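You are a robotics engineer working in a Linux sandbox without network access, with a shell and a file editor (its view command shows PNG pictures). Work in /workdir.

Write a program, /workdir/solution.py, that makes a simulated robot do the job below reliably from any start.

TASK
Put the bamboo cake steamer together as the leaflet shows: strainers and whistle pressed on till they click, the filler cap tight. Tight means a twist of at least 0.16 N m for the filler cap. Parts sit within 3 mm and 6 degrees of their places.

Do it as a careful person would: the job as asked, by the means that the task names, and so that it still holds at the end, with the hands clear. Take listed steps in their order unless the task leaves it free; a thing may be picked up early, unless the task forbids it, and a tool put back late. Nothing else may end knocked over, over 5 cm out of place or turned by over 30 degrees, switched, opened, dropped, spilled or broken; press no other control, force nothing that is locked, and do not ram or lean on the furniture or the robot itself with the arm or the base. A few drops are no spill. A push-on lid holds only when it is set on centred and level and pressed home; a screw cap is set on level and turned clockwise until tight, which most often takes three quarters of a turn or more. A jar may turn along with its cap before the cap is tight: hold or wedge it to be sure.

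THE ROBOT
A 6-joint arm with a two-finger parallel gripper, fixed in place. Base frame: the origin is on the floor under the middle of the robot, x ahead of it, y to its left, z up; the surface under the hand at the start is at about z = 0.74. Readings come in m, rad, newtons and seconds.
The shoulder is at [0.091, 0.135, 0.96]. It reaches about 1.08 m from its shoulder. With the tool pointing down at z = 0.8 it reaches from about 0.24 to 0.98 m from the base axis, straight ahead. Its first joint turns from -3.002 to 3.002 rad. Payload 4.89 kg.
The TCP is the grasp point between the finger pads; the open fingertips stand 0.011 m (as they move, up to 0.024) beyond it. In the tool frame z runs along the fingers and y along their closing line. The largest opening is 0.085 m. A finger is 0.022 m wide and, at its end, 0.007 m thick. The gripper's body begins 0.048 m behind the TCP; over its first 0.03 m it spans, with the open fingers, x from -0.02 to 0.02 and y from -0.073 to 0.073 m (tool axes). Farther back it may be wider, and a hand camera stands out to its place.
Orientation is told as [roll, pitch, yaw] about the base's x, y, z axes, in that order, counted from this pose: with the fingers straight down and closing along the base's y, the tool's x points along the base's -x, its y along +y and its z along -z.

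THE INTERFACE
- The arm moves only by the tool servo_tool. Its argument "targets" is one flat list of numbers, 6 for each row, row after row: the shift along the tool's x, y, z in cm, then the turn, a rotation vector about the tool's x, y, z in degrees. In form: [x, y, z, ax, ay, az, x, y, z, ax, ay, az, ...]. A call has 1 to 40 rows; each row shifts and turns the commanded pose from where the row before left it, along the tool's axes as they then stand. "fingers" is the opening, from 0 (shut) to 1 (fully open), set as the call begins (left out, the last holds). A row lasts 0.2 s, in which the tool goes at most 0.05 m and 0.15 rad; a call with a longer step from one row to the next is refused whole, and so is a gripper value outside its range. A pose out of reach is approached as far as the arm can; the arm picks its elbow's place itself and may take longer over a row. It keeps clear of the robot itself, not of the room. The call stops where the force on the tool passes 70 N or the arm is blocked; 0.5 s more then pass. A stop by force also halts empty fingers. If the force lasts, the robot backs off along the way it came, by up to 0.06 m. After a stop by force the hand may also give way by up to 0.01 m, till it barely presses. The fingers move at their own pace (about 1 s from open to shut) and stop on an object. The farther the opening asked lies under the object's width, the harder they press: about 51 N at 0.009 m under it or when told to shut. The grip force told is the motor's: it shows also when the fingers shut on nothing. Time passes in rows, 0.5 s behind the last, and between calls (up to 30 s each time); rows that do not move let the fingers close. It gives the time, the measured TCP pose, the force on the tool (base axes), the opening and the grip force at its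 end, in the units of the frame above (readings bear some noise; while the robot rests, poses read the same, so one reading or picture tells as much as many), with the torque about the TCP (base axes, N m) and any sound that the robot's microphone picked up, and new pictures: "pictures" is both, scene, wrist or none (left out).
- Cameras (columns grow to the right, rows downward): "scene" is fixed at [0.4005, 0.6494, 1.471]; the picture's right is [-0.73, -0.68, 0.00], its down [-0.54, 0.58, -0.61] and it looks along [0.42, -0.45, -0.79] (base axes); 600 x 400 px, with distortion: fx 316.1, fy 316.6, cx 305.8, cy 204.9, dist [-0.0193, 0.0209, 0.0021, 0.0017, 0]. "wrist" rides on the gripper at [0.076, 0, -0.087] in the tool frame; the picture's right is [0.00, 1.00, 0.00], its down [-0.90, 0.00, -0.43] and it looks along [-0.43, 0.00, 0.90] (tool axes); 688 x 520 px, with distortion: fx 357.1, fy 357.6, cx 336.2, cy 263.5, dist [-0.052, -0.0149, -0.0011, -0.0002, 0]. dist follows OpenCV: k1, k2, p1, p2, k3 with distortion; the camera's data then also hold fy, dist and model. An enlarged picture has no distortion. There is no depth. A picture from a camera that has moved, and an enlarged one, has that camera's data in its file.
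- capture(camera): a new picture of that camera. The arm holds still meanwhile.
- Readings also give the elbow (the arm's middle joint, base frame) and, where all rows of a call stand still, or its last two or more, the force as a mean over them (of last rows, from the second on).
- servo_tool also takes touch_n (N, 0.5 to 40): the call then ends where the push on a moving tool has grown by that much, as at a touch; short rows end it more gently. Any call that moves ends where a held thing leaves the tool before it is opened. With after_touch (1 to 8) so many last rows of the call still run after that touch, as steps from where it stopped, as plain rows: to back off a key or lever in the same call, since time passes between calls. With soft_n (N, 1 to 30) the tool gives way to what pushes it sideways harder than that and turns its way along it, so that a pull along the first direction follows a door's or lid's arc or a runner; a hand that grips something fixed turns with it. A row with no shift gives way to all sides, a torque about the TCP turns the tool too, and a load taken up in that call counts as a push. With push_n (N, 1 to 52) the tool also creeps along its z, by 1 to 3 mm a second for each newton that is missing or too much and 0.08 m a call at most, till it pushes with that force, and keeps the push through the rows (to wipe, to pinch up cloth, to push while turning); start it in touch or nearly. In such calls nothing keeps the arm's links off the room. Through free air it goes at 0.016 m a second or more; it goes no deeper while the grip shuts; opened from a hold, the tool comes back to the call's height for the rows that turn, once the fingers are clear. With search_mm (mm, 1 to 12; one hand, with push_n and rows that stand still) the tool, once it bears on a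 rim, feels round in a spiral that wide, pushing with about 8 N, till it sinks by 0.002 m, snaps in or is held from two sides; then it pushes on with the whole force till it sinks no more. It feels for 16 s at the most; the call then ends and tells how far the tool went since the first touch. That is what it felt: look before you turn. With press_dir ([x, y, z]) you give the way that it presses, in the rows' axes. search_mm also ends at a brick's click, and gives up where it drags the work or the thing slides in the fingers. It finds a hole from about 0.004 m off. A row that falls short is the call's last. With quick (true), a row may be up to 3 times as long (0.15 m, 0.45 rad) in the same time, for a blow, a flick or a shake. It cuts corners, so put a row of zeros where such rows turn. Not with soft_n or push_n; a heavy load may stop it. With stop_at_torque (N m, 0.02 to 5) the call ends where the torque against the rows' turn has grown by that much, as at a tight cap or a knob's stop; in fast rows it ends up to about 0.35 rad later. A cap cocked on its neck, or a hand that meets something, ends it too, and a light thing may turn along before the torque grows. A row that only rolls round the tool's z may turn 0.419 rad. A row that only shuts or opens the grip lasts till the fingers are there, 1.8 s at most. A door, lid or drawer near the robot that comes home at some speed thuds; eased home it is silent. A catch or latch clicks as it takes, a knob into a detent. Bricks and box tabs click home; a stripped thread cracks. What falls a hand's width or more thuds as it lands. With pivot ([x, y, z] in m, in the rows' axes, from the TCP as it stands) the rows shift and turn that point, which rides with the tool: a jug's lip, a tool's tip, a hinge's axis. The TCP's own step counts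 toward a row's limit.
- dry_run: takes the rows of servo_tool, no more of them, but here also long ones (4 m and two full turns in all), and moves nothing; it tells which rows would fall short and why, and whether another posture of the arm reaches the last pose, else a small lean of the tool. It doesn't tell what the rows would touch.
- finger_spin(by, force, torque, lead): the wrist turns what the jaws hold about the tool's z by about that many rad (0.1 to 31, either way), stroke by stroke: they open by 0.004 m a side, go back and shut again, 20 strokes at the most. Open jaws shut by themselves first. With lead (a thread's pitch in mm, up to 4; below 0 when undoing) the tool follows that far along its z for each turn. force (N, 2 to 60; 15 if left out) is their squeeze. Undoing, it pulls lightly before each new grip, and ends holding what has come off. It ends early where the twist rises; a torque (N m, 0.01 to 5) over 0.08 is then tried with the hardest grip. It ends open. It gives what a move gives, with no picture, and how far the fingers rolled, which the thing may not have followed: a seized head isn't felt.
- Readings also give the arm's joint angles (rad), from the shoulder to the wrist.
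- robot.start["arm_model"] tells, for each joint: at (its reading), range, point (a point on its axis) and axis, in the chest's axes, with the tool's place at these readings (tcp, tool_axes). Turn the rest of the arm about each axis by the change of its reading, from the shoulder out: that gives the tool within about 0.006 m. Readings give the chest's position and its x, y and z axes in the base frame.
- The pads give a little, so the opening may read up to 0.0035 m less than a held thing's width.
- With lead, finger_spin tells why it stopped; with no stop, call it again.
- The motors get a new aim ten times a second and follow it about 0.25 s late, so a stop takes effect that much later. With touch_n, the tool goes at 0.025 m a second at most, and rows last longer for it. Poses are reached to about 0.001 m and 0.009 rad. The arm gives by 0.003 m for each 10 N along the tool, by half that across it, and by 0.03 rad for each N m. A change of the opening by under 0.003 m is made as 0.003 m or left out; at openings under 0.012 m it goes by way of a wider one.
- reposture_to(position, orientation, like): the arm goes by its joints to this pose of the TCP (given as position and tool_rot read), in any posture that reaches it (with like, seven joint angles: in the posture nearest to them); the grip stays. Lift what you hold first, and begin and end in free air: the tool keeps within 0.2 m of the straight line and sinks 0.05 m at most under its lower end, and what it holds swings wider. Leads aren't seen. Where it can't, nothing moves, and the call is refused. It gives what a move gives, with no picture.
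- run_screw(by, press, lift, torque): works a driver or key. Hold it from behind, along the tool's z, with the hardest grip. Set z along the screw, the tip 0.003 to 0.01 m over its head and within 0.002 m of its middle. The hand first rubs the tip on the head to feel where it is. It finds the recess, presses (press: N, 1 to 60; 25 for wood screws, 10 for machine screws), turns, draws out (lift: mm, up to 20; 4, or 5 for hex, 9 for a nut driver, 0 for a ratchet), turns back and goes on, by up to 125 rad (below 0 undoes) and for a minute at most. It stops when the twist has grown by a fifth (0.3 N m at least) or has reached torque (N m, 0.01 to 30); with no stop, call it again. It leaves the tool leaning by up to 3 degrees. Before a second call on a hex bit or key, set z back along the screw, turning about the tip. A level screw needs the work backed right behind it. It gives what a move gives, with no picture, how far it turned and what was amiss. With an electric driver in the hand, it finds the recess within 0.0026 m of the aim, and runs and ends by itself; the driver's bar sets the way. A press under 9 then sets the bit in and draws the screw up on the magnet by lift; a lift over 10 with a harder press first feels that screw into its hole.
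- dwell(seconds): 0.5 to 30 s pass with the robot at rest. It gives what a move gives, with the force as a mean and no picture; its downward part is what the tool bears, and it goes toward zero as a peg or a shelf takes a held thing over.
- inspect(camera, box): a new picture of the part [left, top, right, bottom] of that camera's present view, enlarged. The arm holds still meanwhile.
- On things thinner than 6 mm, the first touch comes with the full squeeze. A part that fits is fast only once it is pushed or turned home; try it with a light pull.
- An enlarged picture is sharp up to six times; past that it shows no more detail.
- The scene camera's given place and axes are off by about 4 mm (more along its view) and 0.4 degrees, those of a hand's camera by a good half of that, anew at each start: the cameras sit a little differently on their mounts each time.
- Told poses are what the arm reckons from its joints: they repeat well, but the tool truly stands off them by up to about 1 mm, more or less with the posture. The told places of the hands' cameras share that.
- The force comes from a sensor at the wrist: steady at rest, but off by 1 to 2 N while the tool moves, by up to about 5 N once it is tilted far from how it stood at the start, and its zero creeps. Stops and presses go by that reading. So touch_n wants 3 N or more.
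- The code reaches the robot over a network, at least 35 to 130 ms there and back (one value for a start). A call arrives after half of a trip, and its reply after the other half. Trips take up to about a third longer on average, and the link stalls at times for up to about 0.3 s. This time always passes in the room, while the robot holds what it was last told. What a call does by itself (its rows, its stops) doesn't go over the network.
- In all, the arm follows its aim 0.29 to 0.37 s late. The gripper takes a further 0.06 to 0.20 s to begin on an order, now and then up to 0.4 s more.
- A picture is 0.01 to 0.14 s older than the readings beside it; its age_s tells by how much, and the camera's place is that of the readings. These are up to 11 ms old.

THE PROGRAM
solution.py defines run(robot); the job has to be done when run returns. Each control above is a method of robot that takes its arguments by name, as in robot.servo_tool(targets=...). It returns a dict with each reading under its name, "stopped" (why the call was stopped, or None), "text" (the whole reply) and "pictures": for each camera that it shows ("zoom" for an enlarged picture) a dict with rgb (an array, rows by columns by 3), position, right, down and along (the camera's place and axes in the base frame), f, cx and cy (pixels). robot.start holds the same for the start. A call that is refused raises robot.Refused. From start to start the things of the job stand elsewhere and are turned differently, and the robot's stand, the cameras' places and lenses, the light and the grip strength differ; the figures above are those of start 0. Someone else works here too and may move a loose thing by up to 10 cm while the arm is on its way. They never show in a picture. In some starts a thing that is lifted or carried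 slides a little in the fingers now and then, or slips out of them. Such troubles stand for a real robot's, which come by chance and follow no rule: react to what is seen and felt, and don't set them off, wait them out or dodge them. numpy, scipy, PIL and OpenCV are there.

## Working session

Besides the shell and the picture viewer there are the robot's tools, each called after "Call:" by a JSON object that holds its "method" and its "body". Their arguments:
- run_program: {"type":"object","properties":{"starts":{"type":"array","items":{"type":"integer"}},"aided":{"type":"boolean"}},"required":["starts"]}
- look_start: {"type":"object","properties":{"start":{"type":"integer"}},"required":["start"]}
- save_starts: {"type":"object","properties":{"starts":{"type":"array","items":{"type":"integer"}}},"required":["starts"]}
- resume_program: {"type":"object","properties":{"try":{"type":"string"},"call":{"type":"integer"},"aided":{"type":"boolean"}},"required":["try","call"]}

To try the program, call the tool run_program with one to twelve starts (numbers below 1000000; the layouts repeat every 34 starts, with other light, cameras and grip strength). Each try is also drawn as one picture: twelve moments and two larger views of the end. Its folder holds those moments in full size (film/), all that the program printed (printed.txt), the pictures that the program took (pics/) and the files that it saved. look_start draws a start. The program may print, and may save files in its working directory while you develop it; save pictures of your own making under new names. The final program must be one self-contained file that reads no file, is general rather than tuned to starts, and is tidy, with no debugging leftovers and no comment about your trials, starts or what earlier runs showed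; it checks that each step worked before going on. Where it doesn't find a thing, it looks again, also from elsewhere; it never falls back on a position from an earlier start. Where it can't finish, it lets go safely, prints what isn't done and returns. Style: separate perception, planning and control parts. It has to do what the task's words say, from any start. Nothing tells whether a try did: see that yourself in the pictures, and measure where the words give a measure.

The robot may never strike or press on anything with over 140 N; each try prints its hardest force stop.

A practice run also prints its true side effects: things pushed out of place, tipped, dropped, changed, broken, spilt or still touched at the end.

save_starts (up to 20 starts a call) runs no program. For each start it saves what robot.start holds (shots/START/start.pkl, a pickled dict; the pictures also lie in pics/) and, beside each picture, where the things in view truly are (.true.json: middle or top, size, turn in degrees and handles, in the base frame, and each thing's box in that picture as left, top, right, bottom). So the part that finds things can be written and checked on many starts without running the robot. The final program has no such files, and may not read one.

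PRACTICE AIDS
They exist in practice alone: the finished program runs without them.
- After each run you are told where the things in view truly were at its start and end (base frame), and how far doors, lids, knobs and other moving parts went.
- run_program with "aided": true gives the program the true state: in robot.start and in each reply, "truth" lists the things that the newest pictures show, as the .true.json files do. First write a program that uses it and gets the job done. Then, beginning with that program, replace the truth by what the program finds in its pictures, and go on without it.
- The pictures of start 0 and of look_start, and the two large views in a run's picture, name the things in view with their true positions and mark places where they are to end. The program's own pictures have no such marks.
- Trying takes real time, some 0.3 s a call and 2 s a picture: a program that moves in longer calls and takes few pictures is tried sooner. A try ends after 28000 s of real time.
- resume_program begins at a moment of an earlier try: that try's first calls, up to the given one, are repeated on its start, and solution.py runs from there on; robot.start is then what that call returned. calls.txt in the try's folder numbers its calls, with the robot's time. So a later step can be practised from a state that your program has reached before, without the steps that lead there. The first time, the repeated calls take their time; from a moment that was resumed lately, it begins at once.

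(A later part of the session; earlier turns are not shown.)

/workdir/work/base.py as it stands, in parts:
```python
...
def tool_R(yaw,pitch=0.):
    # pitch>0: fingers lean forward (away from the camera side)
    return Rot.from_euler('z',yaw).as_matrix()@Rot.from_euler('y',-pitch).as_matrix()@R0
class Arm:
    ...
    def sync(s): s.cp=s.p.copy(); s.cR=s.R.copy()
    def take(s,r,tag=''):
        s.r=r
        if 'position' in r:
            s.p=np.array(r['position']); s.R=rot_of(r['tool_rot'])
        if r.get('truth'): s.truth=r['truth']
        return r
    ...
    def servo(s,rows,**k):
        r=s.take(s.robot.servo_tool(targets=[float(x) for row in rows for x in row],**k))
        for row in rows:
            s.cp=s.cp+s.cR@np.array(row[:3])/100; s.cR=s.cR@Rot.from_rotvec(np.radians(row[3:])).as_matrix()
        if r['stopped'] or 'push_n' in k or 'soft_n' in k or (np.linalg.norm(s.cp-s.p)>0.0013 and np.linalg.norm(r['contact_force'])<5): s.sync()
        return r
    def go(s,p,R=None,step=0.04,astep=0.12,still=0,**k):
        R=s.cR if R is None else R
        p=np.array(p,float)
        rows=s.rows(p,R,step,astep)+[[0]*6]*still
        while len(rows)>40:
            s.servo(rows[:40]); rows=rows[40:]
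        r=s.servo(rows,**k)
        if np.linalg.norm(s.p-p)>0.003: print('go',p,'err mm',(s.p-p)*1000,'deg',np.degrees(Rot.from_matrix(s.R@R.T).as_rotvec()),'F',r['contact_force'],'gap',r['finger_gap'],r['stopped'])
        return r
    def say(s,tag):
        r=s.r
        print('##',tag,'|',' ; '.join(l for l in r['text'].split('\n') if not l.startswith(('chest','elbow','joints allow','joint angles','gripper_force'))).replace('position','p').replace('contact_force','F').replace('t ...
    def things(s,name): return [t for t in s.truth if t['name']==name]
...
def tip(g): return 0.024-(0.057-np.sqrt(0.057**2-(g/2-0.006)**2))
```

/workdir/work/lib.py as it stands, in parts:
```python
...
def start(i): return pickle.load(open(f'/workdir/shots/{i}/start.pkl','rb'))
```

```bash
cd /workdir; cat runs/007_start7/printed.txt | sed 's/\[(\[0.763, 0.39, 0.779\], -90.0)\]//' | head -150
```

```text
## grip | t: 11.0 ; p: [0.7159, 0.6126, 0.7658] ; tool_rot: [0.0, -0.002, 2.601] ; F: [0.1, -0.6, -0.1] ; mean force: [0.35, -0.55, -0.06] ; moment: [0.06, 0.03, 0.0] ; finger_gap: 0.0334
go [0.808 0.46  0.82 ] err mm [-0.2 -0.2 18. ] deg [-0.0983  0.059   0.1146] F [0.4, -0.2, -0.1] gap 0.0334 stopped in row 9: the force on the tool changed by as much as was asked; the commanded pose now lies on the row's line, as far along as the tool got
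## touch | t: 19.2 ; p: [0.8078, 0.4598, 0.838] ; tool_rot: [0.002, 0.0, 2.602] ; F: [0.4, -0.2, -0.1] ; moment: [-0.05, 0.1, 0.01] ; finger_gap: 0.0334 ; stopped in row 9: touch; 
   TRUTH [([0.808, 0.46, 0.822], 130.0, 0, [0.812, 0.831])] 
## push | t: 20.5 ; p: [0.8078, 0.4598, 0.838] ; tool_rot: [0.002, 0.0, 2.601] ; F: [-0.7, 0.0, 10.5] ; mean force: [-0.53, -0.08, 7.5] ; moment: [-0.2, 0.25, -0.04] ; finger_gap: 0.0334
   TRUTH [([0.808, 0.46, 0.822], 130.0, 0, [0.812, 0.831])] 
## turn | t: 22.4 ; p: [0.8083, 0.4602, 0.8377] ; tool_rot: [0.004, 0.002, 1.819] ; F: [1.0, -0.2, 5.5] ; moment: [0.0, 0.2, 0.06] ; finger_gap: 0.0334
   TRUTH [([0.808, 0.46, 0.821], 85.0, 0, [0.812, 0.831])] 
## turn | t: 24.3 ; p: [0.809, 0.4601, 0.8376] ; tool_rot: [0.004, 0.0, 1.035] ; F: [2.7, -0.4, 5.0] ; moment: [-0.07, 0.08, 0.05] ; finger_gap: 0.0334
   TRUTH [([0.808, 0.46, 0.821], 40.0, 0, [0.812, 0.831])] 
## turn | t: 26.2 ; p: [0.8094, 0.4596, 0.8373] ; tool_rot: [0.004, -0.002, 0.25] ; F: [1.7, -0.6, 4.4] ; moment: [-0.13, 0.08, 0.02] ; finger_gap: 0.0334
   TRUTH [([0.808, 0.46, 0.821], -4.0, 0, [0.811, 0.83])] 
## turn | t: 28.2 ; p: [0.8091, 0.459, 0.837] ; tool_rot: [0.005, -0.005, -0.536] ; F: [3.4, -1.6, 6.0] ; moment: [-0.13, -0.12, 0.04] ; finger_gap: 0.0334
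   TRUTH [([0.808, 0.46, 0.821], -49.0, 0, [0.811, 0.83])] 
## turn | t: 30.1 ; p: [0.8086, 0.4587, 0.8368] ; tool_rot: [0.004, -0.002, -1.321] ; F: [-0.6, -3.5, 4.7] ; moment: [-0.05, 0.09, 0.07] ; finger_gap: 0.0334
   TRUTH [([0.808, 0.46, 0.82], -94.0, 0, [0.811, 0.83])] 
## turn | t: 32.1 ; p: [0.8081, 0.4587, 0.8367] ; tool_rot: [0.004, -0.001, -2.114] ; F: [-0.4, -3.6, 6.5] ; moment: [0.03, 0.22, 0.03] ; finger_gap: 0.0334
   TRUTH [([0.808, 0.46, 0.82], -139.0, 0, [0.811, 0.83])] 
go [0.8082 0.4586 0.8367] err mm [ 0.2  0.2 -3.5] deg [ 0.2354 -0.1274 58.3378] F [0.1, 0.3, -0.7] gap 0.0464 None
## turn | t: 39.1 ; p: [0.8082, 0.4592, 0.8331] ; tool_rot: [-0.005, 0.002, -2.665] ; F: [-1.5, 4.4, 1.0] ; moment: [-0.06, 0.09, -0.02] ; finger_gap: 0.0331 ; out of reach, approached as far as the arm can: row 1 (row 1: joint 6 at its end (1 is at the shoulder); short by 0.0 m and 0.122 rad)
   TRUTH [([0.808, 0.46, 0.82], -139.0, 0, [0.811, 0.83])] 
## turn | t: 40.0 ; p: [0.8082, 0.4592, 0.8331] ; tool_rot: [-0.005, 0.002, -2.665] ; F: [-1.5, 4.5, 0.9] ; moment: [-0.07, 0.08, -0.01] ; finger_gap: 0.0331 ; out of reach, approached as far as the arm can: row 1 (row 1: joint 6 at its end (1 is at the shoulder); short by 0.0 m and 0.14 rad)
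   TRUTH [([0.808, 0.46, 0.82], -139.0, 0, [0.811, 0.83])] 
## turn | t: 41.0 ; p: [0.8082, 0.4592, 0.8331] ; tool_rot: [-0.005, 0.002, -2.665] ; F: [-1.5, 4.2, 0.8] ; moment: [-0.03, 0.08, -0.02] ; finger_gap: 0.0331 ; out of reach, approached as far as the arm can: row 1 (row 1: joint 6 at its end (1 is at the shoulder); short by 0.0 m and 0.14 rad)
   TRUTH [([0.808, 0.46, 0.82], -139.0, 0, [0.811, 0.83])] 
## turn | t: 41.9 ; p: [0.8082, 0.4592, 0.8331] ; tool_rot: [-0.005, 0.002, -2.665] ; F: [-1.6, 4.3, 0.9] ; moment: [-0.04, 0.07, -0.01] ; finger_gap: 0.0331 ; out of reach, approached as far as the arm can: row 1 (row 1: joint 6 at its end (1 is at the shoulder); short by 0.0 m and 0.14 rad)
   TRUTH [([0.808, 0.46, 0.82], -139.0, 0, [0.811, 0.83])] 
## turn | t: 42.8 ; p: [0.8082, 0.4592, 0.8331] ; tool_rot: [-0.005, 0.002, -2.665] ; F: [-1.7, 4.1, 0.9] ; moment: [-0.01, 0.06, -0.02] ; finger_gap: 0.0331 ; out of reach, approached as far as the arm can: row 1 (row 1: joint 6 at its end (1 is at the shoulder); short by 0.0 m and 0.14 rad)
   TRUTH [([0.808, 0.46, 0.82], -139.0, 0, [0.811, 0.83])] 
## turn | t: 43.7 ; p: [0.8082, 0.4592, 0.8331] ; tool_rot: [-0.005, 0.002, -2.665] ; F: [-1.6, 4.2, 1.0] ; moment: [-0.02, 0.09, -0.02] ; finger_gap: 0.0331 ; out of reach, approached as far as the arm can: row 1 (row 1: joint 6 at its end (1 is at the shoulder); short by 0.0 m and 0.14 rad)
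   TRUTH [([0.808, 0.46, 0.82], -139.0, 0, [0.811, 0.83])] 
## turn | t: 50.1 ; p: [0.8082, 0.4592, 0.8333] ; tool_rot: [-0.004, 0.002, -2.667] ; F: [0.4, 0.1, -0.5] ; moment: [-0.05, 0.04, -0.01] ; finger_gap: 0.0331 ; out of reach, approached as far as the arm can: row 1 (row 1: joint 6 at its end (1 is at the shoulder); short by 0.0 m and 0.122 rad)
   TRUTH [([0.808, 0.46, 0.82], -139.0, 0, [0.811, 0.83])] 
## turn | t: 51.0 ; p: [0.8082, 0.4592, 0.8333] ; tool_rot: [-0.005, 0.002, -2.665] ; F: [-0.6, 3.5, -0.8] ; moment: [-0.07, 0.03, -0.02] ; finger_gap: 0.0331 ; out of reach, approached as far as the arm can: row 1 (row 1: joint 6 at its end (1 is at the shoulder); short by 0.0 m and 0.122 rad)
   TRUTH [([0.808, 0.46, 0.82], -139.0, 0, [0.811, 0.83])] 
## turn | t: 52.0 ; p: [0.8082, 0.4592, 0.8333] ; tool_rot: [-0.005, 0.002, -2.665] ; F: [-0.6, 3.1, -0.7] ; moment: [0.0, 0.05, -0.02] ; finger_gap: 0.0331 ; out of reach, approached as far as the arm can: row 1 (row 1: joint 6 at its end (1 is at the shoulder); short by 0.0 m and 0.14 rad)
   TRUTH [([0.808, 0.46, 0.82], -139.0, 0, [0.811, 0.83])] 
## turn | t: 52.9 ; p: [0.8082, 0.4592, 0.8333] ; tool_rot: [-0.005, 0.002, -2.665] ; F: [-0.5, 3.2, -0.6] ; moment: [-0.02, 0.05, -0.01] ; finger_gap: 0.0331 ; out of reach, approached as far as the arm can: row 1 (row 1: joint 6 at its end (1 is at the shoulder); short by 0.0 m and 0.14 rad)
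   TRUTH [([0.808, 0.46, 0.82], -139.0, 0, [0.811, 0.83])] 
## turn | t: 53.8 ; p: [0.8082, 0.4592, 0.8333] ; tool_rot: [-0.005, 0.002, -2.665] ; F: [-0.4, 3.3, -0.7] ; moment: [-0.03, 0.05, -0.02] ; finger_gap: 0.0331 ; out of reach, approached as far as the arm can: row 1 (row 1: joint 6 at its end (1 is at the shoulder); short by 0.0 m and 0.14 rad)
   TRUTH [([0.808, 0.46, 0.82], -139.0, 0, [0.811, 0.83])] 
## turn | t: 54.7 ; p: [0.8082, 0.4592, 0.8333] ; tool_rot: [-0.005, 0.002, -2.665] ; F: [-0.3, 3.2, -0.7] ; moment: [-0.02, 0.08, -0.01] ; finger_gap: 0.0331 ; out of reach, approached as far as the arm can: row 1 (row 1: joint 6 at its end (1 is at the shoulder); short by 0.0 m and 0.14 rad)
   TRUTH [([0.808, 0.46, 0.82], -139.0, 0, [0.811, 0.83])] 
## turn | t: 60.8 ; p: [0.808, 0.4588, 0.8335] ; tool_rot: [-0.009, 0.004, -2.67] ; F: [-1.6, 6.9, 0.3] ; moment: [-0.09, 0.06, -0.02] ; finger_gap: 0.0331 ; out of reach, approached as far as the arm can: row 1 (row 1: joint 6 at its end (1 is at the shoulder); short by 0.0 m and 0.122 rad)
   TRUTH [([0.808, 0.46, 0.82], -139.0, 0, [0.811, 0.83])] 
## turn | t: 61.8 ; p: [0.808, 0.4588, 0.8335] ; tool_rot: [-0.008, 0.003, -2.667] ; F: [-2.0, 6.1, 0.9] ; moment: [-0.13, 0.0, -0.01] ; finger_gap: 0.0331 ; out of reach, approached as far as the arm can: row 1 (row 1: joint 6 at its end (1 is at the shoulder); short by 0.0 m and 0.14 rad)
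   TRUTH [([0.808, 0.46, 0.82], -139.0, 0, [0.811, 0.83])] 
## turn | t: 62.7 ; p: [0.808, 0.4588, 0.8335] ; tool_rot: [-0.008, 0.003, -2.667] ; F: [-2.0, 7.8, 1.4] ; moment: [-0.38, -0.02, -0.02] ; finger_gap: 0.0331 ; out of reach, approached as far as the arm can: row 1 (row 1: joint 6 at its end (1 is at the shoulder); short by 0.0 m and 0.14 rad)
   TRUTH [([0.808, 0.46, 0.82], -139.0, 0, [0.811, 0.83])] 
## turn | t: 63.6 ; p: [0.808, 0.4588, 0.8335] ; tool_rot: [-0.008, 0.003, -2.667] ; F: [-1.9, 6.2, 1.4] ; moment: [-0.15, -0.02, 0.02] ; finger_gap: 0.0331 ; out of reach, approached as far as the arm can: row 1 (row 1: joint 6 at its end (1 is at the shoulder); short by 0.0 m and 0.14 rad)
   TRUTH [([0.808, 0.46, 0.82], -139.0, 0, [0.811, 0.83])] 
## turn | t: 64.5 ; p: [0.808, 0.4588, 0.8335] ; tool_rot: [-0.008, 0.003, -2.667] ; F: [-2.1, 6.9, 0.7] ; moment: [-0.25, -0.03, 0.03] ; finger_gap: 0.0331 ; out of reach, approached as far as the arm can: row 1 (row 1: joint 6 at its end (1 is at the shoulder); short by 0.0 m and 0.14 rad)
   TRUTH [([0.808, 0.46, 0.82], -139.0, 0, [0.811, 0.83])] 
## turn | t: 65.4 ; p: [0.808, 0.4588, 0.8335] ; tool_rot: [-0.008, 0.003, -2.667] ; F: [-2.6, 7.8, 1.4] ; moment: [-0.41, -0.11, 0.01] ; finger_gap: 0.0331 ; out of reach, approached as far as the arm can: row 1 (row 1: joint 6 at its end (1 is at the shoulder); short by 0.0 m and 0.14 rad)
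   TRUTH [([0.808, 0.46, 0.82], -139.0, 0, [0.811, 0.83])] 
## more | t: 72.5 ; p: [0.808, 0.4588, 0.8336] ; tool_rot: [-0.008, 0.003, -2.668] ; F: [-0.5, 3.3, -0.2] ; mean force: [-0.47, 3.1, -0.44] ; moment: [-0.06, 0.05, -0.02] ; finger_gap: 0.0331
   TRUTH [([0.808, 0.46, 0.82], -139.0, 0, [0.811, 0.83])] 
## more | t: 74.0 ; p: [0.808, 0.4587, 0.8335] ; tool_rot: [-0.017, 0.005, -2.667] ; F: [-2.3, 9.2, -1.0] ; mean force: [-1.25, 6.2, -0.53] ; moment: [-0.58, -0.2, 0.02] ; finger_gap: 0.0331
   TRUTH [([0.808, 0.46, 0.82], -139.0, 0, [0.811, 0.83])] 
## more | t: 75.5 ; p: [0.8081, 0.4586, 0.8334] ; tool_rot: [-0.019, 0.007, -2.674] ; F: [-1.4, 7.8, -0.2] ; mean force: [-2.23, 8.82, -0.12] ; moment: [0.01, 0.1, -0.03] ; finger_gap: 0.0331
   TRUTH [([0.808, 0.46, 0.82], -140.0, 0, [0.811, 0.83])] 
## more | t: 77.0 ; p: [0.8087, 0.4582, 0.8335] ; tool_rot: [-0.019, 0.007, -2.674] ; F: [-1.3, 8.0, -0.1] ; mean force: [-2.31, 11.15, -0.63] ; moment: [0.19, 0.06, -0.02] ; finger_gap: 0.0331
   TRUTH [([0.809, 0.459, 0.82], -139.0, 0, [0.811, 0.83])] 
## more | t: 78.5 ; p: [0.8095, 0.457, 0.8333] ; tool_rot: [-0.024, 0.005, -2.679] ; F: [1.0, 10.4, -0.3] ; mean force: [-0.17, 13.08, -0.43] ; moment: [0.08, 0.03, -0.02] ; finger_gap: 0.0334
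   TRUTH [([0.81, 0.458, 0.82], -140.0, 0, [0.811, 0.83])] [([0.764, 0.389, 0.779], -91.0)]
## open | t: 81.1 ; p: [0.8095, 0.4569, 0.8333] ; tool_rot: [-0.024, 0.005, -2.679] ; F: [-0.1, 0.4, -0.8] ; mean force: [0.01, 0.26, -0.63] ; moment: [-0.06, 0.03, 0.0] ; finger_gap: 0.0471
   TRUTH [([0.81, 0.458, 0.82], -140.0, 0, [0.811, 0.83])] [([0.764, 0.389, 0.779], -91.0)]
go [0.8095 0.4569 0.9   ] err mm [ 1.1 -5.2  0. ] deg [0.2821 0.2047 0.0015] F [-0.3, -0.5, -1.1] gap 0.0471 None
## grip | t: 92.9 ; p: [0.6377, 0.456, 0.7662] ; tool_rot: [-0.004, 0.0, -0.003] ; F: [0.0, 0.0, -0.2] ; mean force: [-0.14, -0.05, -0.39] ; moment: [-0.05, 0.04, 0.02] ; finger_gap: 0.0296
go [0.728 0.355 0.82 ] err mm [ 0.7 -1.1 21.7] deg [-0.2292  0.0003 -0.1719] F [1.6, -1.6, -2.1] gap 0.0296 stopped in row 8: the force on the tool changed by as much as was asked; the commanded pose now lies on the row's line, as far along as the tool got
## touch | t: 99.0 ; p: [0.7287, 0.3539, 0.8417] ; tool_rot: [-0.004, 0.0, -0.003] ; F: [1.6, -1.6, -2.1] ; moment: [-0.05, 0.04, 0.02] ; finger_gap: 0.0296 ; stopped in row 8: touch; 
   TRUTH [([0.728, 0.354, 0.826], -128.0, 0, [0.815, 0.836])] [([0.764, 0.389, 0.779], -91.0)]
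## push8 | t: 100.6 ; p: [0.7288, 0.3538, 0.8334] ; tool_rot: [-0.005, 0.0, -0.004] ; F: [0.3, -4.8, 1.9] ; mean force: [0.7, -4.28, 1.06] ; moment: [-0.07, -0.01, 0.04] ; finger_gap: 0.0296
   TRUTH [([0.728, 0.354, 0.818], -128.0, 0, [0.807, 0.828])] [([0.764, 0.389, 0.779], -91.0)]
## push15 | t: 102.1 ; p: [0.729, 0.3539, 0.8333] ; tool_rot: [-0.005, -0.004, -0.004] ; F: [-2.9, -5.5, 15.6] ; mean force: [-2.11, -5.35, 12.2] ; moment: [-0.15, 0.08, 0.04] ; finger_gap: 0.0296
   TRUTH [([0.729, 0.354, 0.818], -128.0, 0, [0.807, 0.828])] [([0.764, 0.389, 0.779], -91.0)]
## push25 | t: 103.6 ; p: [0.7294, 0.3539, 0.8313] ; tool_rot: [-0.003, -0.005, -0.004] ; F: [-4.0, -6.2, 21.8] ; mean force: [-4.24, -6.25, 21.14] ; moment: [-0.16, 0.03, 0.04] ; finger_gap: 0.0296
   TRUTH [([0.729, 0.354, 0.818], -129.0, 0, [0.807, 0.828])] [([0.764, 0.389, 0.779], -91.0)]
## push35 | t: 104.8 ; p: [0.73, 0.354, 0.8297] ; tool_rot: [0.003, 0.002, -0.003] ; F: [-2.9, -2.2, 3.1] ; mean force: [-4.48, -6.88, 24.29] ; moment: [-0.41, 0.51, -0.01] ; finger_gap: 0.0296 ; stops so far: 1, the hardest at 70 N ; stopped in row 3: the force on the tool passed its limit at 70 N (the readings are from after the stop); the commanded pose is now the measured one
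   TRUTH [([0.729, 0.354, 0.818], -131.0, 0, [0.807, 0.828])] [([0.764, 0.389, 0.779], -91.0)]
## push45 | t: 106.5 ; p: [0.7296, 0.3539, 0.8298] ; tool_rot: [0.0, 0.002, -0.002] ; F: [3.2, -2.0, -0.8] ; mean force: [-4.02, -1.53, 12.07] ; moment: [0.0, -0.26, 0.03] ; finger_gap: 0.0296 ; stops so far: 2, the hardest at 70 N ; stopped in row 4: the force on the tool passed its limit at 70 N (the readings are from after the stop); the commanded pose is now the measured one
   TRUTH [([0.728, 0.354, 0.818], -133.0, 0, [0.807, 0.829])] [([0.764, 0.389, 0.779], -91.0)]
   TRUTH [([0.729, 0.354, 0.818], -133.0, 0, [0.807, 0.828])] [([0.764, 0.389, 0.779], -91.0)]
## grip | t: 117.8 ; p: [0.4475, 0.2017, 0.7654] ; tool_rot: [-0.002, 0.0, 0.005] ; F: [0.0, -0.1, -0.2] ; mean force: [-0.01, 0.04, -0.21] ; moment: [-0.02, 0.04, 0.01] ; finger_gap: 0.0182 ; stops so far: 2, the hardest at 70 N
go [0.731 0.285 0.82 ] err mm [0.5 1.  9.9] deg [-0.1149  0.1143  0.2866] F [0.1, -0.8, 0.6] gap 0.0182 stopped in row 14: the force on the tool changed by as much as was asked; the commanded pose now lies on the row's line, as far along as the tool got
## touch | t: 125.8 ; p: [0.7315, 0.286, 0.8299] ; tool_rot: [-0.002, 0.002, 0.005] ; F: [0.1, -0.8, 0.6] ; moment: [0.05, 0.06, 0.02] ; finger_gap: 0.0182 ; stops so far: 2, the hardest at 70 N ; stopped in row 14: touch; 
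   TRUTH [] [([0.764, 0.389, 0.779], -91.0)]
## search | t: 143.1 ; p: [0.7333, 0.2854, 0.8298] ; tool_rot: [0.002, 0.0, 0.005] ; F: [-0.8, 0.0, 7.3] ; mean force: [-0.94, -0.4, 7.42] ; moment: [0.09, 0.14, -0.02] ; finger_gap: 0.0179 ; the tool went since the first touch: [0.0016, -0.0005, 0.0] ; stops so far: 2, the hardest at 70 N
   TRUTH [] [([0.764, 0.389, 0.779], -91.0)]
## push8 | t: 144.6 ; p: [0.7333, 0.2853, 0.8298] ; tool_rot: [0.0, 0.0, 0.005] ; F: [-0.5, 0.4, 7.5] ; mean force: [-0.48, -0.16, 7.88] ; moment: [0.06, 0.17, 0.0] ; finger_gap: 0.0179 ; stops so far: 2, the hardest at 70 N
   TRUTH [] [([0.764, 0.389, 0.779], -91.0)]
## push15 | t: 146.1 ; p: [0.7333, 0.2856, 0.8298] ; tool_rot: [-0.002, 0.0, 0.005] ; F: [-1.4, -1.6, 15.1] ; mean force: [-1.03, -1.26, 13.64] ; moment: [-0.02, 0.19, 0.01] ; finger_gap: 0.0182 ; stops so far: 2, the hardest at 70 N
   TRUTH [] [([0.764, 0.389, 0.779], -91.0)]
## push25 | t: 147.7 ; p: [0.7333, 0.2857, 0.8298] ; tool_rot: [-0.002, 0.0, 0.005] ; F: [-3.4, -1.7, 25.1] ; mean force: [-3.55, -1.17, 23.17] ; moment: [-0.07, 0.41, 0.02] ; finger_gap: 0.0182 ; stops so far: 2, the hardest at 70 N
   TRUTH [] [([0.764, 0.389, 0.779], -91.0)]
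## push35 | t: 149.2 ; p: [0.7333, 0.2853, 0.8298] ; tool_rot: [0.0, 0.0, 0.005] ; F: [-7.1, -0.9, 35.2] ; mean force: [-6.86, -0.99, 33.08] ; moment: [-0.02, 0.63, -0.02] ; finger_gap: 0.0186 ; stops so far: 2, the hardest at 70 N
   TRUTH [] [([0.764, 0.389, 0.779], -91.0)]
## push45 | t: 151.3 ; p: [0.7333, 0.2857, 0.8295] ; tool_rot: [-0.004, 0.0, 0.005] ; F: [-10.0, -3.1, 43.7] ; mean force: [-8.7, -2.15, 43.31] ; moment: [-0.18, -0.14, -0.03] ; finger_gap: 0.0205 ; stops so far: 2, the hardest at 70 N
   TRUTH [] [([0.764, 0.389, 0.779], -91.0)]
go [0.7334 0.2855 0.9   ] err mm [ -0.4  -0.9 -23.1] deg [0.2285 0.116  0.1144] F [0.0, -0.5, -1.0] gap 0.0464 None
   TRUTH [] [([0.764, 0.389, 0.779], -91.0)]
## grip | t: 164.0 ; p: [0.8232, 0.1239, 0.7662] ; tool_rot: [0.0, 0.002, -0.002] ; F: [0.2, -0.9, -0.7] ; mean force: [0.27, -0.49, -0.44] ; moment: [0.05, 0.09, 0.01] ; finger_gap: 0.0293 ; stops so far: 2, the hardest at 70 N
go [0.728 0.427 0.82 ] err mm [ 0.5 -0.3 24.2] deg [0.     0.     0.4011] F [0.7, -0.1, -0.1] gap 0.0293 stopped in row 7: the force on the tool changed by as much as was asked; the commanded pose now lies on the row's line, as far along as the tool got
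## touch | t: 170.7 ; p: [0.7285, 0.4267, 0.8442] ; tool_rot: [0.0, 0.0, 0.007] ; F: [0.7, -0.1, -0.1] ; moment: [0.04, 0.09, 0.03] ; finger_gap: 0.0293 ; stops so far: 2, the hardest at 70 N ; stopped in row 7: touch; 
   TRUTH [([0.728, 0.427, 0.829], 15.0, 0, [0.818, 0.839])] [([0.764, 0.389, 0.779], -91.0)]
## push8 | t: 172.2 ; p: [0.7285, 0.4268, 0.8442] ; tool_rot: [0.0, 0.0, 0.006] ; F: [-1.2, -0.8, 7.7] ; mean force: [-0.95, -0.77, 6.45] ; moment: [-0.05, 0.14, 0.01] ; finger_gap: 0.0293 ; stops so far: 2, the hardest at 70 N
   TRUTH [([0.728, 0.427, 0.829], 15.0, 0, [0.818, 0.839])] [([0.764, 0.389, 0.779], -91.0)]
## push15 | t: 173.8 ; p: [0.7285, 0.4268, 0.8442] ; tool_rot: [-0.002, -0.002, 0.006] ; F: [-3.0, -1.6, 14.9] ; mean force: [-2.57, -1.36, 13.19] ; moment: [-0.1, 0.17, 0.0] ; finger_gap: 0.0293 ; stops so far: 2, the hardest at 70 N
   TRUTH [([0.728, 0.427, 0.828], 14.0, 0, [0.818, 0.839])] [([0.764, 0.389, 0.779], -91.0)]
## push25 | t: 175.3 ; p: [0.7285, 0.427, 0.8439] ; tool_rot: [-0.003, -0.004, 0.005] ; F: [-4.7, -1.9, 23.6] ; mean force: [-4.42, -1.89, 21.79] ; moment: [-0.18, 0.23, -0.01] ; finger_gap: 0.0293 ; stops so far: 2, the hardest at 70 N
   TRUTH [([0.728, 0.427, 0.828], 14.0, 1, [0.818, 0.839])] [([0.764, 0.389, 0.779], -91.0)]
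## push35 | t: 176.8 ; p: [0.7296, 0.427, 0.8382] ; tool_rot: [-0.003, -0.009, 0.005] ; F: [-5.4, -2.7, 28.1] ; mean force: [-6.35, -2.53, 28.47] ; moment: [-0.26, 0.14, 0.01] ; finger_gap: 0.0293 ; stops so far: 2, the hardest at 70 N
   TRUTH [([0.728, 0.427, 0.828], 14.0, 1, [0.818, 0.839])] [([0.764, 0.389, 0.779], -91.0)]
## push45 | t: 178.3 ; p: [0.7306, 0.4275, 0.8294] ; tool_rot: [0.0, -0.003, 0.007] ; F: [-3.3, -5.4, 38.7] ; mean force: [-4.15, -2.23, 33.07] ; moment: [-0.51, 0.48, 0.13] ; finger_gap: 0.0289 ; stops so far: 2, the hardest at 70 N
   TRUTH [([0.729, 0.428, 0.829], 13.0, 0, [0.818, 0.839])] [([0.764, 0.389, 0.779], -91.0)]
go [0.7315 0.4279 0.9   ] err mm [ -1.4  -0.4 -22.5] deg [-0.0012  0.1719  0.    ] F [0.0, 0.0, -1.5] gap 0.0471 None
   TRUTH [([0.728, 0.429, 0.823], 11.0, 30, [0.805, 0.84])] [([0.764, 0.389, 0.779], -91.0)]
go [0.683 0.674 0.89 ] err mm [  2.  -12.7   0.9] deg [ 0.2861 -0.2296 -0.1713] F [0.5, -0.7, -0.6] gap 0.0502 None
## grip | t: 190.3 ; p: [0.683, 0.6737, 0.7662] ; tool_rot: [-0.003, 0.0, -0.003] ; F: [0.0, -0.4, -0.7] ; mean force: [0.26, -0.43, -0.73] ; moment: [0.04, 0.02, 0.01] ; finger_gap: 0.0293 ; stops so far: 2, the hardest at 70 N
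go [0.683 0.674 0.88 ] err mm [ -1.4  -2.1 -19.2] deg [ 0.0569 -0.2866 -0.1717] F [0.2, 0.3, -1.1] gap 0.0293 None
go [0.726 0.498 0.82 ] err mm [ 0.2  0.3 24.1] deg [ 0.0003 -0.1146  0.2865] F [0.4, -0.6, -0.3] gap 0.0293 stopped in row 7: the force on the tool changed by as much as was asked; the commanded pose now lies on the row's line, as far along as the tool got
## touch | t: 196.4 ; p: [0.7262, 0.4983, 0.8441] ; tool_rot: [0.0, -0.002, 0.005] ; F: [0.4, -0.6, -0.3] ; moment: [0.08, 0.04, 0.03] ; finger_gap: 0.0293 ; stops so far: 2, the hardest at 70 N ; stopped in row 7: touch; 
   TRUTH [([0.727, 0.499, 0.829], -166.0, 0, [0.818, 0.839])] [([0.764, 0.389, 0.779], -91.0)]
## search | t: 205.2 ; p: [0.7292, 0.494, 0.8332] ; tool_rot: [0.003, -0.003, -0.001] ; F: [0.6, -1.2, 1.0] ; mean force: [-0.37, -0.6, 6.6] ; moment: [0.06, 0.08, 0.04] ; finger_gap: 0.0293 ; the tool went since the first touch: [0.0032, -0.0045, -0.0109] ; stops so far: 2, the hardest at 70 N ; stopped in row 4: it sank and bears again, or is held from two sides; the commanded pose is now the measured one
   TRUTH [([0.73, 0.495, 0.818], -166.0, 0, [0.807, 0.828])] [([0.764, 0.389, 0.779], -91.0)]
## push8 | t: 206.7 ; p: [0.7293, 0.494, 0.8332] ; tool_rot: [0.005, -0.005, -0.001] ; F: [-0.8, -1.6, 7.2] ; mean force: [-0.53, -1.67, 5.93] ; moment: [0.03, 0.08, 0.03] ; finger_gap: 0.0293 ; stops so far: 2, the hardest at 70 N
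   TRUTH [([0.73, 0.495, 0.818], -166.0, 0, [0.807, 0.828])] [([0.764, 0.389, 0.779], -91.0)]
## push15 | t: 208.2 ; p: [0.7293, 0.494, 0.8331] ; tool_rot: [0.005, -0.005, -0.001] ; F: [-2.7, -2.8, 14.6] ; mean force: [-2.24, -2.65, 13.01] ; moment: [0.01, 0.13, 0.02] ; finger_gap: 0.0293 ; stops so far: 2, the hardest at 70 N
   TRUTH [([0.73, 0.495, 0.818], -166.0, 0, [0.807, 0.828])] [([0.764, 0.389, 0.779], -91.0)]
## push25 | t: 209.7 ; p: [0.7295, 0.4939, 0.8329] ; tool_rot: [0.005, -0.009, -0.002] ; F: [-5.1, -4.3, 25.3] ; mean force: [-4.51, -3.92, 22.31] ; moment: [-0.04, 0.17, 0.01] ; finger_gap: 0.0293 ; stops so far: 2, the hardest at 70 N
   TRUTH [([0.73, 0.494, 0.818], -166.0, 0, [0.807, 0.828])] [([0.764, 0.389, 0.779], -91.0)]
## push35 | t: 211.2 ; p: [0.7301, 0.4937, 0.8297] ; tool_rot: [0.005, -0.014, -0.002] ; F: [-5.1, -5.1, 32.0] ; mean force: [-5.12, -4.59, 29.1] ; moment: [-0.19, 0.19, 0.0] ; finger_gap: 0.0293 ; stops so far: 2, the hardest at 70 N
   TRUTH [([0.73, 0.494, 0.818], -165.0, 0, [0.807, 0.828])] [([0.764, 0.389, 0.779], -91.0)]
## push45 | t: 212.7 ; p: [0.7302, 0.4937, 0.8294] ; tool_rot: [0.002, -0.012, -0.002] ; F: [-7.0, -5.9, 45.0] ; mean force: [-6.65, -5.76, 41.81] ; moment: [-0.36, 0.37, 0.02] ; finger_gap: 0.0293 ; stops so far: 2, the hardest at 70 N
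   TRUTH [([0.73, 0.494, 0.818], -165.0, 0, [0.807, 0.828])] [([0.764, 0.389, 0.779], -91.0)]
go [0.7302 0.4938 0.9   ] err mm [ -0.2  -0.1 -25. ] deg [0.0579 0.401  0.0578] F [0.4, -0.3, -0.4] gap 0.0471 None
   TRUTH [([0.73, 0.494, 0.818], -166.0, 0, [0.807, 0.828])] [([0.764, 0.389, 0.779], -91.0)]
```

```bash
cd /workdir; python3 - <<'E'
s=open('work/base.py').read()
s=s.replace("if np.linalg.norm(s.p-p)>0.003: print","if np.linalg.norm(s.p-p)>0.003 and not r['stopped']: print")
s=s.replace("('chest','elbow','joints allow','joint angles','gripper_force')","('chest','elbow','joints allow','joint angles','gripper_force','tool_rot','t:','stops so')")
open('work/base.py','w').write(s)
E
cat > work/e3.py <<'E'
def run(robot):
    a=Arm(robot)
    T=robot.start['truth']
    def th(n): return [t for t in T if t['name']==n]
    b=th('putu boiler')[0]; y=np.radians(b['yaw']); Rb=np.array([[np.cos(y),-np.sin(y)],[np.sin(y),np.cos(y)]])
    def site(l): return Rb@np.array(l)+b['centre'][:2]
    def show(n,near):
        c=[t for t in a.truth if t['name']==n and np.linalg.norm(np.array(t['centre'][:2])-near)<0.04]
        print('   TRUTH',[(t['centre'],t['yaw'],t['tilt'],t['foot_top_z']) for t in c],[(t['centre'],t['yaw']) for t in a.truth if t['name']=='putu boiler' and t['centre']!=b['centre']])
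    def pick(P,z,g,R):
        a.go([a.p[0],a.p[1],0.92]); a.go([P[0],P[1],0.89],R,fingers=(g+0.02)/0.085)
        a.go([P[0],P[1],z],R,step=0.02)
        a.servo([[0]*6]*5,fingers=0); a.say('grip')
        a.go([P[0],P[1],0.88],R,pictures='wrist')
    R=tool_R(0.6)
    P=th('filler cap')[0]['centre']; S=site([-0.07,0.045])
    pick(P,0.743+tip(0.034),0.034,R)
    a.go([S[0],S[1],0.88],R)
    a.go([S[0],S[1],0.852],R)
    a.go([S[0],S[1],0.82],R,step=0.002,touch_n=4,pictures='wrist'); a.say('touch'); show('filler cap',S)
    a.servo([[0]*6]*3,push_n=8); a.say('push')
    for i in range(3):
        r=a.take(robot.finger_spin(by=15,force=20,torque=0.25,lead=1.7)); a.sync(); a.say('spin')
        a.servo([[0]*6],pictures='wrist'); show('filler cap',S)
        if r['stopped']: break
    a.go(a.p,tool_R(0.6))
    a.servo([[0]*6]*6,fingers=0); a.say('regrip')
    for i in range(8):
        a.servo([[0,0,0,0,0,1.]]*1+[[0]*6]*2,pictures='wrist'); a.say('more'); show('filler cap',S)
        if abs(a.r['moment'][2])>0.25: break
    a.servo([[0]*6]*4,fingers=0.55,pictures='wrist'); a.say('open'); show('filler cap',S)
    a.go([a.p[0],a.p[1],0.9]); 
    R=tool_R(0.0)
    for k,(lx,off,search) in enumerate(((0.035,[0,0],5),)):
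        P=th('brass strainer')[[2,1,3,0][k]]['centre']; S=site([lx,-0.035])+off
        pick(P,0.746+tip(0.03),0.03,R)
        a.go([S[0],S[1],0.88],R)
        a.go([S[0],S[1],0.855],R,pictures='wrist')
        a.servo([[0]*6]*4,push_n=10,search_mm=search,pictures='wrist'); a.say('search'); show('brass strainer',S)
        a.servo([[0]*6]*4,fingers=0.55); a.go([S[0],S[1],0.88],R); a.go([S[0],S[1],0.86],R,fingers=0,still=5,pictures='wrist'); show('brass strainer',S)
        a.go([S[0],S[1],0.84],R,step=0.002,touch_n=4); a.say('touch')
        for f in (5,10,15,20,25,30,35,40,45,50):
            a.servo([[0]*6]*4,push_n=f,pictures='wrist'); a.say('push%d'%f); show('brass strainer',S)
        a.go([S[0],S[1],0.9],R,fingers=0.55,still=4)
        a.go([S[0],S[1],0.835],R,step=0.02); a.servo([[0]*6]*5,fingers=0); a.say('grip')
        for i in range(4):
            a.servo([[0,0,-0.1,0,0,0]]+[[0]*6]*2,pictures='wrist'); a.say('pull');show('brass strainer',S)
            if a.r['contact_force'][2]<-8: break
        a.servo([[0]*6]*4,fingers=0.55); a.go([S[0],S[1],0.9],R,pictures='wrist');show('brass strainer',S)
    P=th('short bamboo tube')[1]['centre']
    pick(P,0.74+0.056-0.025+tip(0.042),0.042,R)
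    a.go([P[0],P[1],0.92],R)
    a.go([S[0],S[1],0.92],R)
    a.go([S[0],S[1],0.895],R,pictures='wrist')
    a.go([S[0],S[1],0.85],R,step=0.002,touch_n=4,pictures='wrist'); a.say('touch'); show('short bamboo tube',S)
    for f in (8,15,25):
        a.servo([[0]*6]*4,push_n=f,pictures='wrist'); a.say('push%d'%f); show('short bamboo tube',S)
    for d in ([1,0],[-1,0],[-1,0],[1,0]):
        a.servo([[d[0]*0.1,0,-0.2*(d[0]>5),0,0,0]]*2+[[0]*6]*2,pictures='wrist'); a.say('side'); show('short bamboo tube',S)
    a.servo([[0]*6]*4,fingers=0.7); a.go([a.p[0],a.p[1],0.93],pictures='wrist'); show('short bamboo tube',S)
    P=th('tube lid')[2]['centre']
    pick(P,0.759+tip(0.015),0.015,R)
    a.go([P[0],P[1],0.94],R)
    a.go([S[0],S[1],0.94],R)
    a.go([S[0],S[1],0.915],R,pictures='wrist')
    a.go([S[0],S[1],0.88],R,step=0.002,touch_n=4,pictures='wrist'); a.say('touch'); show('tube lid',S)
    for f in (8,15):
        a.servo([[0]*6]*4,push_n=f,pictures='wrist'); a.say('push%d'%f); show('tube lid',S)
    a.servo([[0]*6]*4,fingers=0.4); a.go([a.p[0],a.p[1],0.95],pictures='wrist'); show('tube lid',S)
E
cat work/base.py work/e3.py > solution.py
```

```text
(no output)
```

Call:
{"method": "run_program", "body": {"starts": [7], "aided": true}}

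```text
start 7: the program ran to its end; ended at 230 s after 82 calls; force stops 0; side effects: none; picture: runs/008_start7/film.png
truly, at the start (base frame, m): putu boiler middle [0.763, 0.39, 0.779], turned -90.0 degrees; short bamboo tube middle [0.83, 0.619, 0.768], turned -64.0 degrees; tube lid middle [0.554, 0.631, 0.755], turned -108.0 degrees; short bamboo tube middle [0.615, 0.267, 0.768], turned 8.0 degrees; tube lid middle [0.557, 0.531, 0.755], turned -164.0 degrees; tall bamboo tube middle [0.671, 0.766, 0.78], turned -178.0 degrees; tube lid middle [0.572, 0.412, 0.755], turned -122.0 degrees; tall bamboo tube middle [0.712, 0.112, 0.78], turned -99.0 degrees; tube lid middle [0.654, 0.036, 0.755], turned -146.0 degrees; brass strainer middle [0.683, 0.674, 0.75], turned -165.0 degrees; brass strainer middle [0.448, 0.201, 0.75], turned -12.0 degrees; brass strainer middle [0.637, 0.456, 0.75], turned -128.0 degrees; brass strainer middle [0.823, 0.124, 0.75], turned 15.0 degrees; filler cap middle [0.716, 0.613, 0.749], turned 129.0 degrees; steam whistle middle [0.648, 0.368, 0.751], turned 45.0 degrees
truly, at the end (base frame, m): putu boiler middle [0.763, 0.39, 0.779], turned -90.0 degrees; short bamboo tube middle [0.83, 0.619, 0.768], turned -64.0 degrees; tube lid middle [0.554, 0.631, 0.755], turned -108.0 degrees; short bamboo tube middle [0.61, 0.373, 0.761], turned 175.0 degrees; tube lid middle [0.557, 0.531, 0.755], turned -164.0 degrees; tall bamboo tube middle [0.671, 0.766, 0.78], turned -178.0 degrees; tube lid middle [0.723, 0.356, 0.843], turned -125.0 degrees; tall bamboo tube middle [0.712, 0.112, 0.78], turned -99.0 degrees; tube lid middle [0.654, 0.036, 0.755], turned -146.0 degrees; brass strainer middle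 [0.683, 0.674, 0.75], turned -165.0 degrees; brass strainer middle [0.448, 0.201, 0.75], turned -12.0 degrees; brass strainer middle [0.728, 0.355, 0.817], turned -127.0 degrees; brass strainer middle [0.823, 0.124, 0.75], turned 15.0 degrees; filler cap middle [0.808, 0.46, 0.816], turned 135.0 degrees; steam whistle middle [0.652, 0.364, 0.751], turned -29.0 degrees; steamer leaflet middle [1.081, 0.404, 0.873], turned -91.0 degrees
] gap 0.065 None
## grip | p: [0.6152, 0.2663, 0.7922] ; F: [-0.1, -0.5, -0.1] ; mean force: [-0.03, -0.4, -0.24] ; moment: [0.05, 0.03, 0.03] ; finger_gap: 0.0
## touch | p: [0.7273, 0.3551, 0.8507] ; F: [0.7, 0.5, -0.1] ; moment: [-0.07, 0.11, 0.0] ; finger_gap: 0.0 ; stopped in row 23: touch; 
   TRUTH [] []
## push8 | p: [0.7273, 0.3551, 0.8507] ; F: [-1.5, -0.4, 7.7] ; mean force: [-1.35, -0.59, 7.32] ; moment: [-0.07, 0.13, 0.01] ; finger_gap: 0.0
   TRUTH [] []
## push15 | p: [0.7273, 0.3551, 0.8506] ; F: [-3.3, -1.2, 15.4] ; mean force: [-2.87, -1.16, 13.89] ; moment: [-0.05, 0.21, 0.02] ; finger_gap: 0.0
   TRUTH [] []
## push25 | p: [0.7273, 0.3551, 0.8506] ; F: [-5.3, -2.0, 25.2] ; mean force: [-5.04, -1.99, 22.92] ; moment: [-0.1, 0.34, 0.02] ; finger_gap: 0.0
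   TRUTH [] []
## side | p: [0.7271, 0.355, 0.8506] ; F: [0.9, -0.7, 24.3] ; mean force: [0.72, -0.79, 24.15] ; moment: [-0.06, 0.2, 0.04] ; finger_gap: 0.0
   TRUTH [] []
## side | p: [0.7273, 0.3551, 0.8506] ; F: [-5.2, -2.1, 24.8] ; mean force: [-5.21, -2.07, 24.9] ; moment: [-0.07, 0.29, 0.02] ; finger_gap: 0.0
   TRUTH [] []
## side | p: [0.7274, 0.3551, 0.8506] ; F: [-13.1, -4.0, 25.6] ; mean force: [-12.86, -3.77, 25.68] ; moment: [-0.06, 0.35, 0.02] ; finger_gap: 0.0
   TRUTH [] []
## side | p: [0.7273, 0.3551, 0.8506] ; F: [-5.8, -2.4, 24.7] ; mean force: [-5.86, -2.25, 24.99] ; moment: [-0.05, 0.3, 0.02] ; finger_gap: 0.0
   TRUTH [] []
go [0.7272 0.3553 0.93  ] err mm [  0.1  -0.3 -12.7] deg [-0.0007  0.1146 -0.1146] F [-0.1, 0.0, -1.4] gap 0.06 None
   TRUTH [] []
## grip | p: [0.5723, 0.4123, 0.7831] ; F: [-0.1, -0.5, -0.7] ; mean force: [0.04, -0.57, -0.7] ; moment: [0.07, 0.01, 0.0] ; finger_gap: 0.0148
## touch | p: [0.7285, 0.3551, 0.8802] ; F: [-0.3, -0.2, 0.0] ; moment: [0.03, -0.03, -0.01] ; finger_gap: 0.0148
   TRUTH [([0.722, 0.356, 0.853], -125.0, 0, [0.837, 0.868])] []
## push8 | p: [0.7285, 0.3552, 0.8701] ; F: [-0.9, -0.7, 5.2] ; mean force: [-0.32, -0.5, 1.68] ; moment: [0.01, 0.1, 0.0] ; finger_gap: 0.0148
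   TRUTH [([0.723, 0.356, 0.843], -125.0, 0, [0.827, 0.858])] []
## push15 | p: [0.7286, 0.3553, 0.8701] ; F: [-3.3, -1.4, 15.6] ; mean force: [-2.81, -1.43, 13.42] ; moment: [-0.05, 0.27, 0.01] ; finger_gap: 0.0148
   TRUTH [([0.723, 0.356, 0.843], -125.0, 0, [0.827, 0.858])] []
go [0.7286 0.3553 0.95  ] err mm [-0.1 -0.1 -7.5] deg [-0.0003 -0.1146 -0.0573] F [0.4, -0.4, -0.9] gap 0.0346 None
   TRUTH [([0.723, 0.356, 0.843], -125.0, 0, [0.827, 0.858])] []
```

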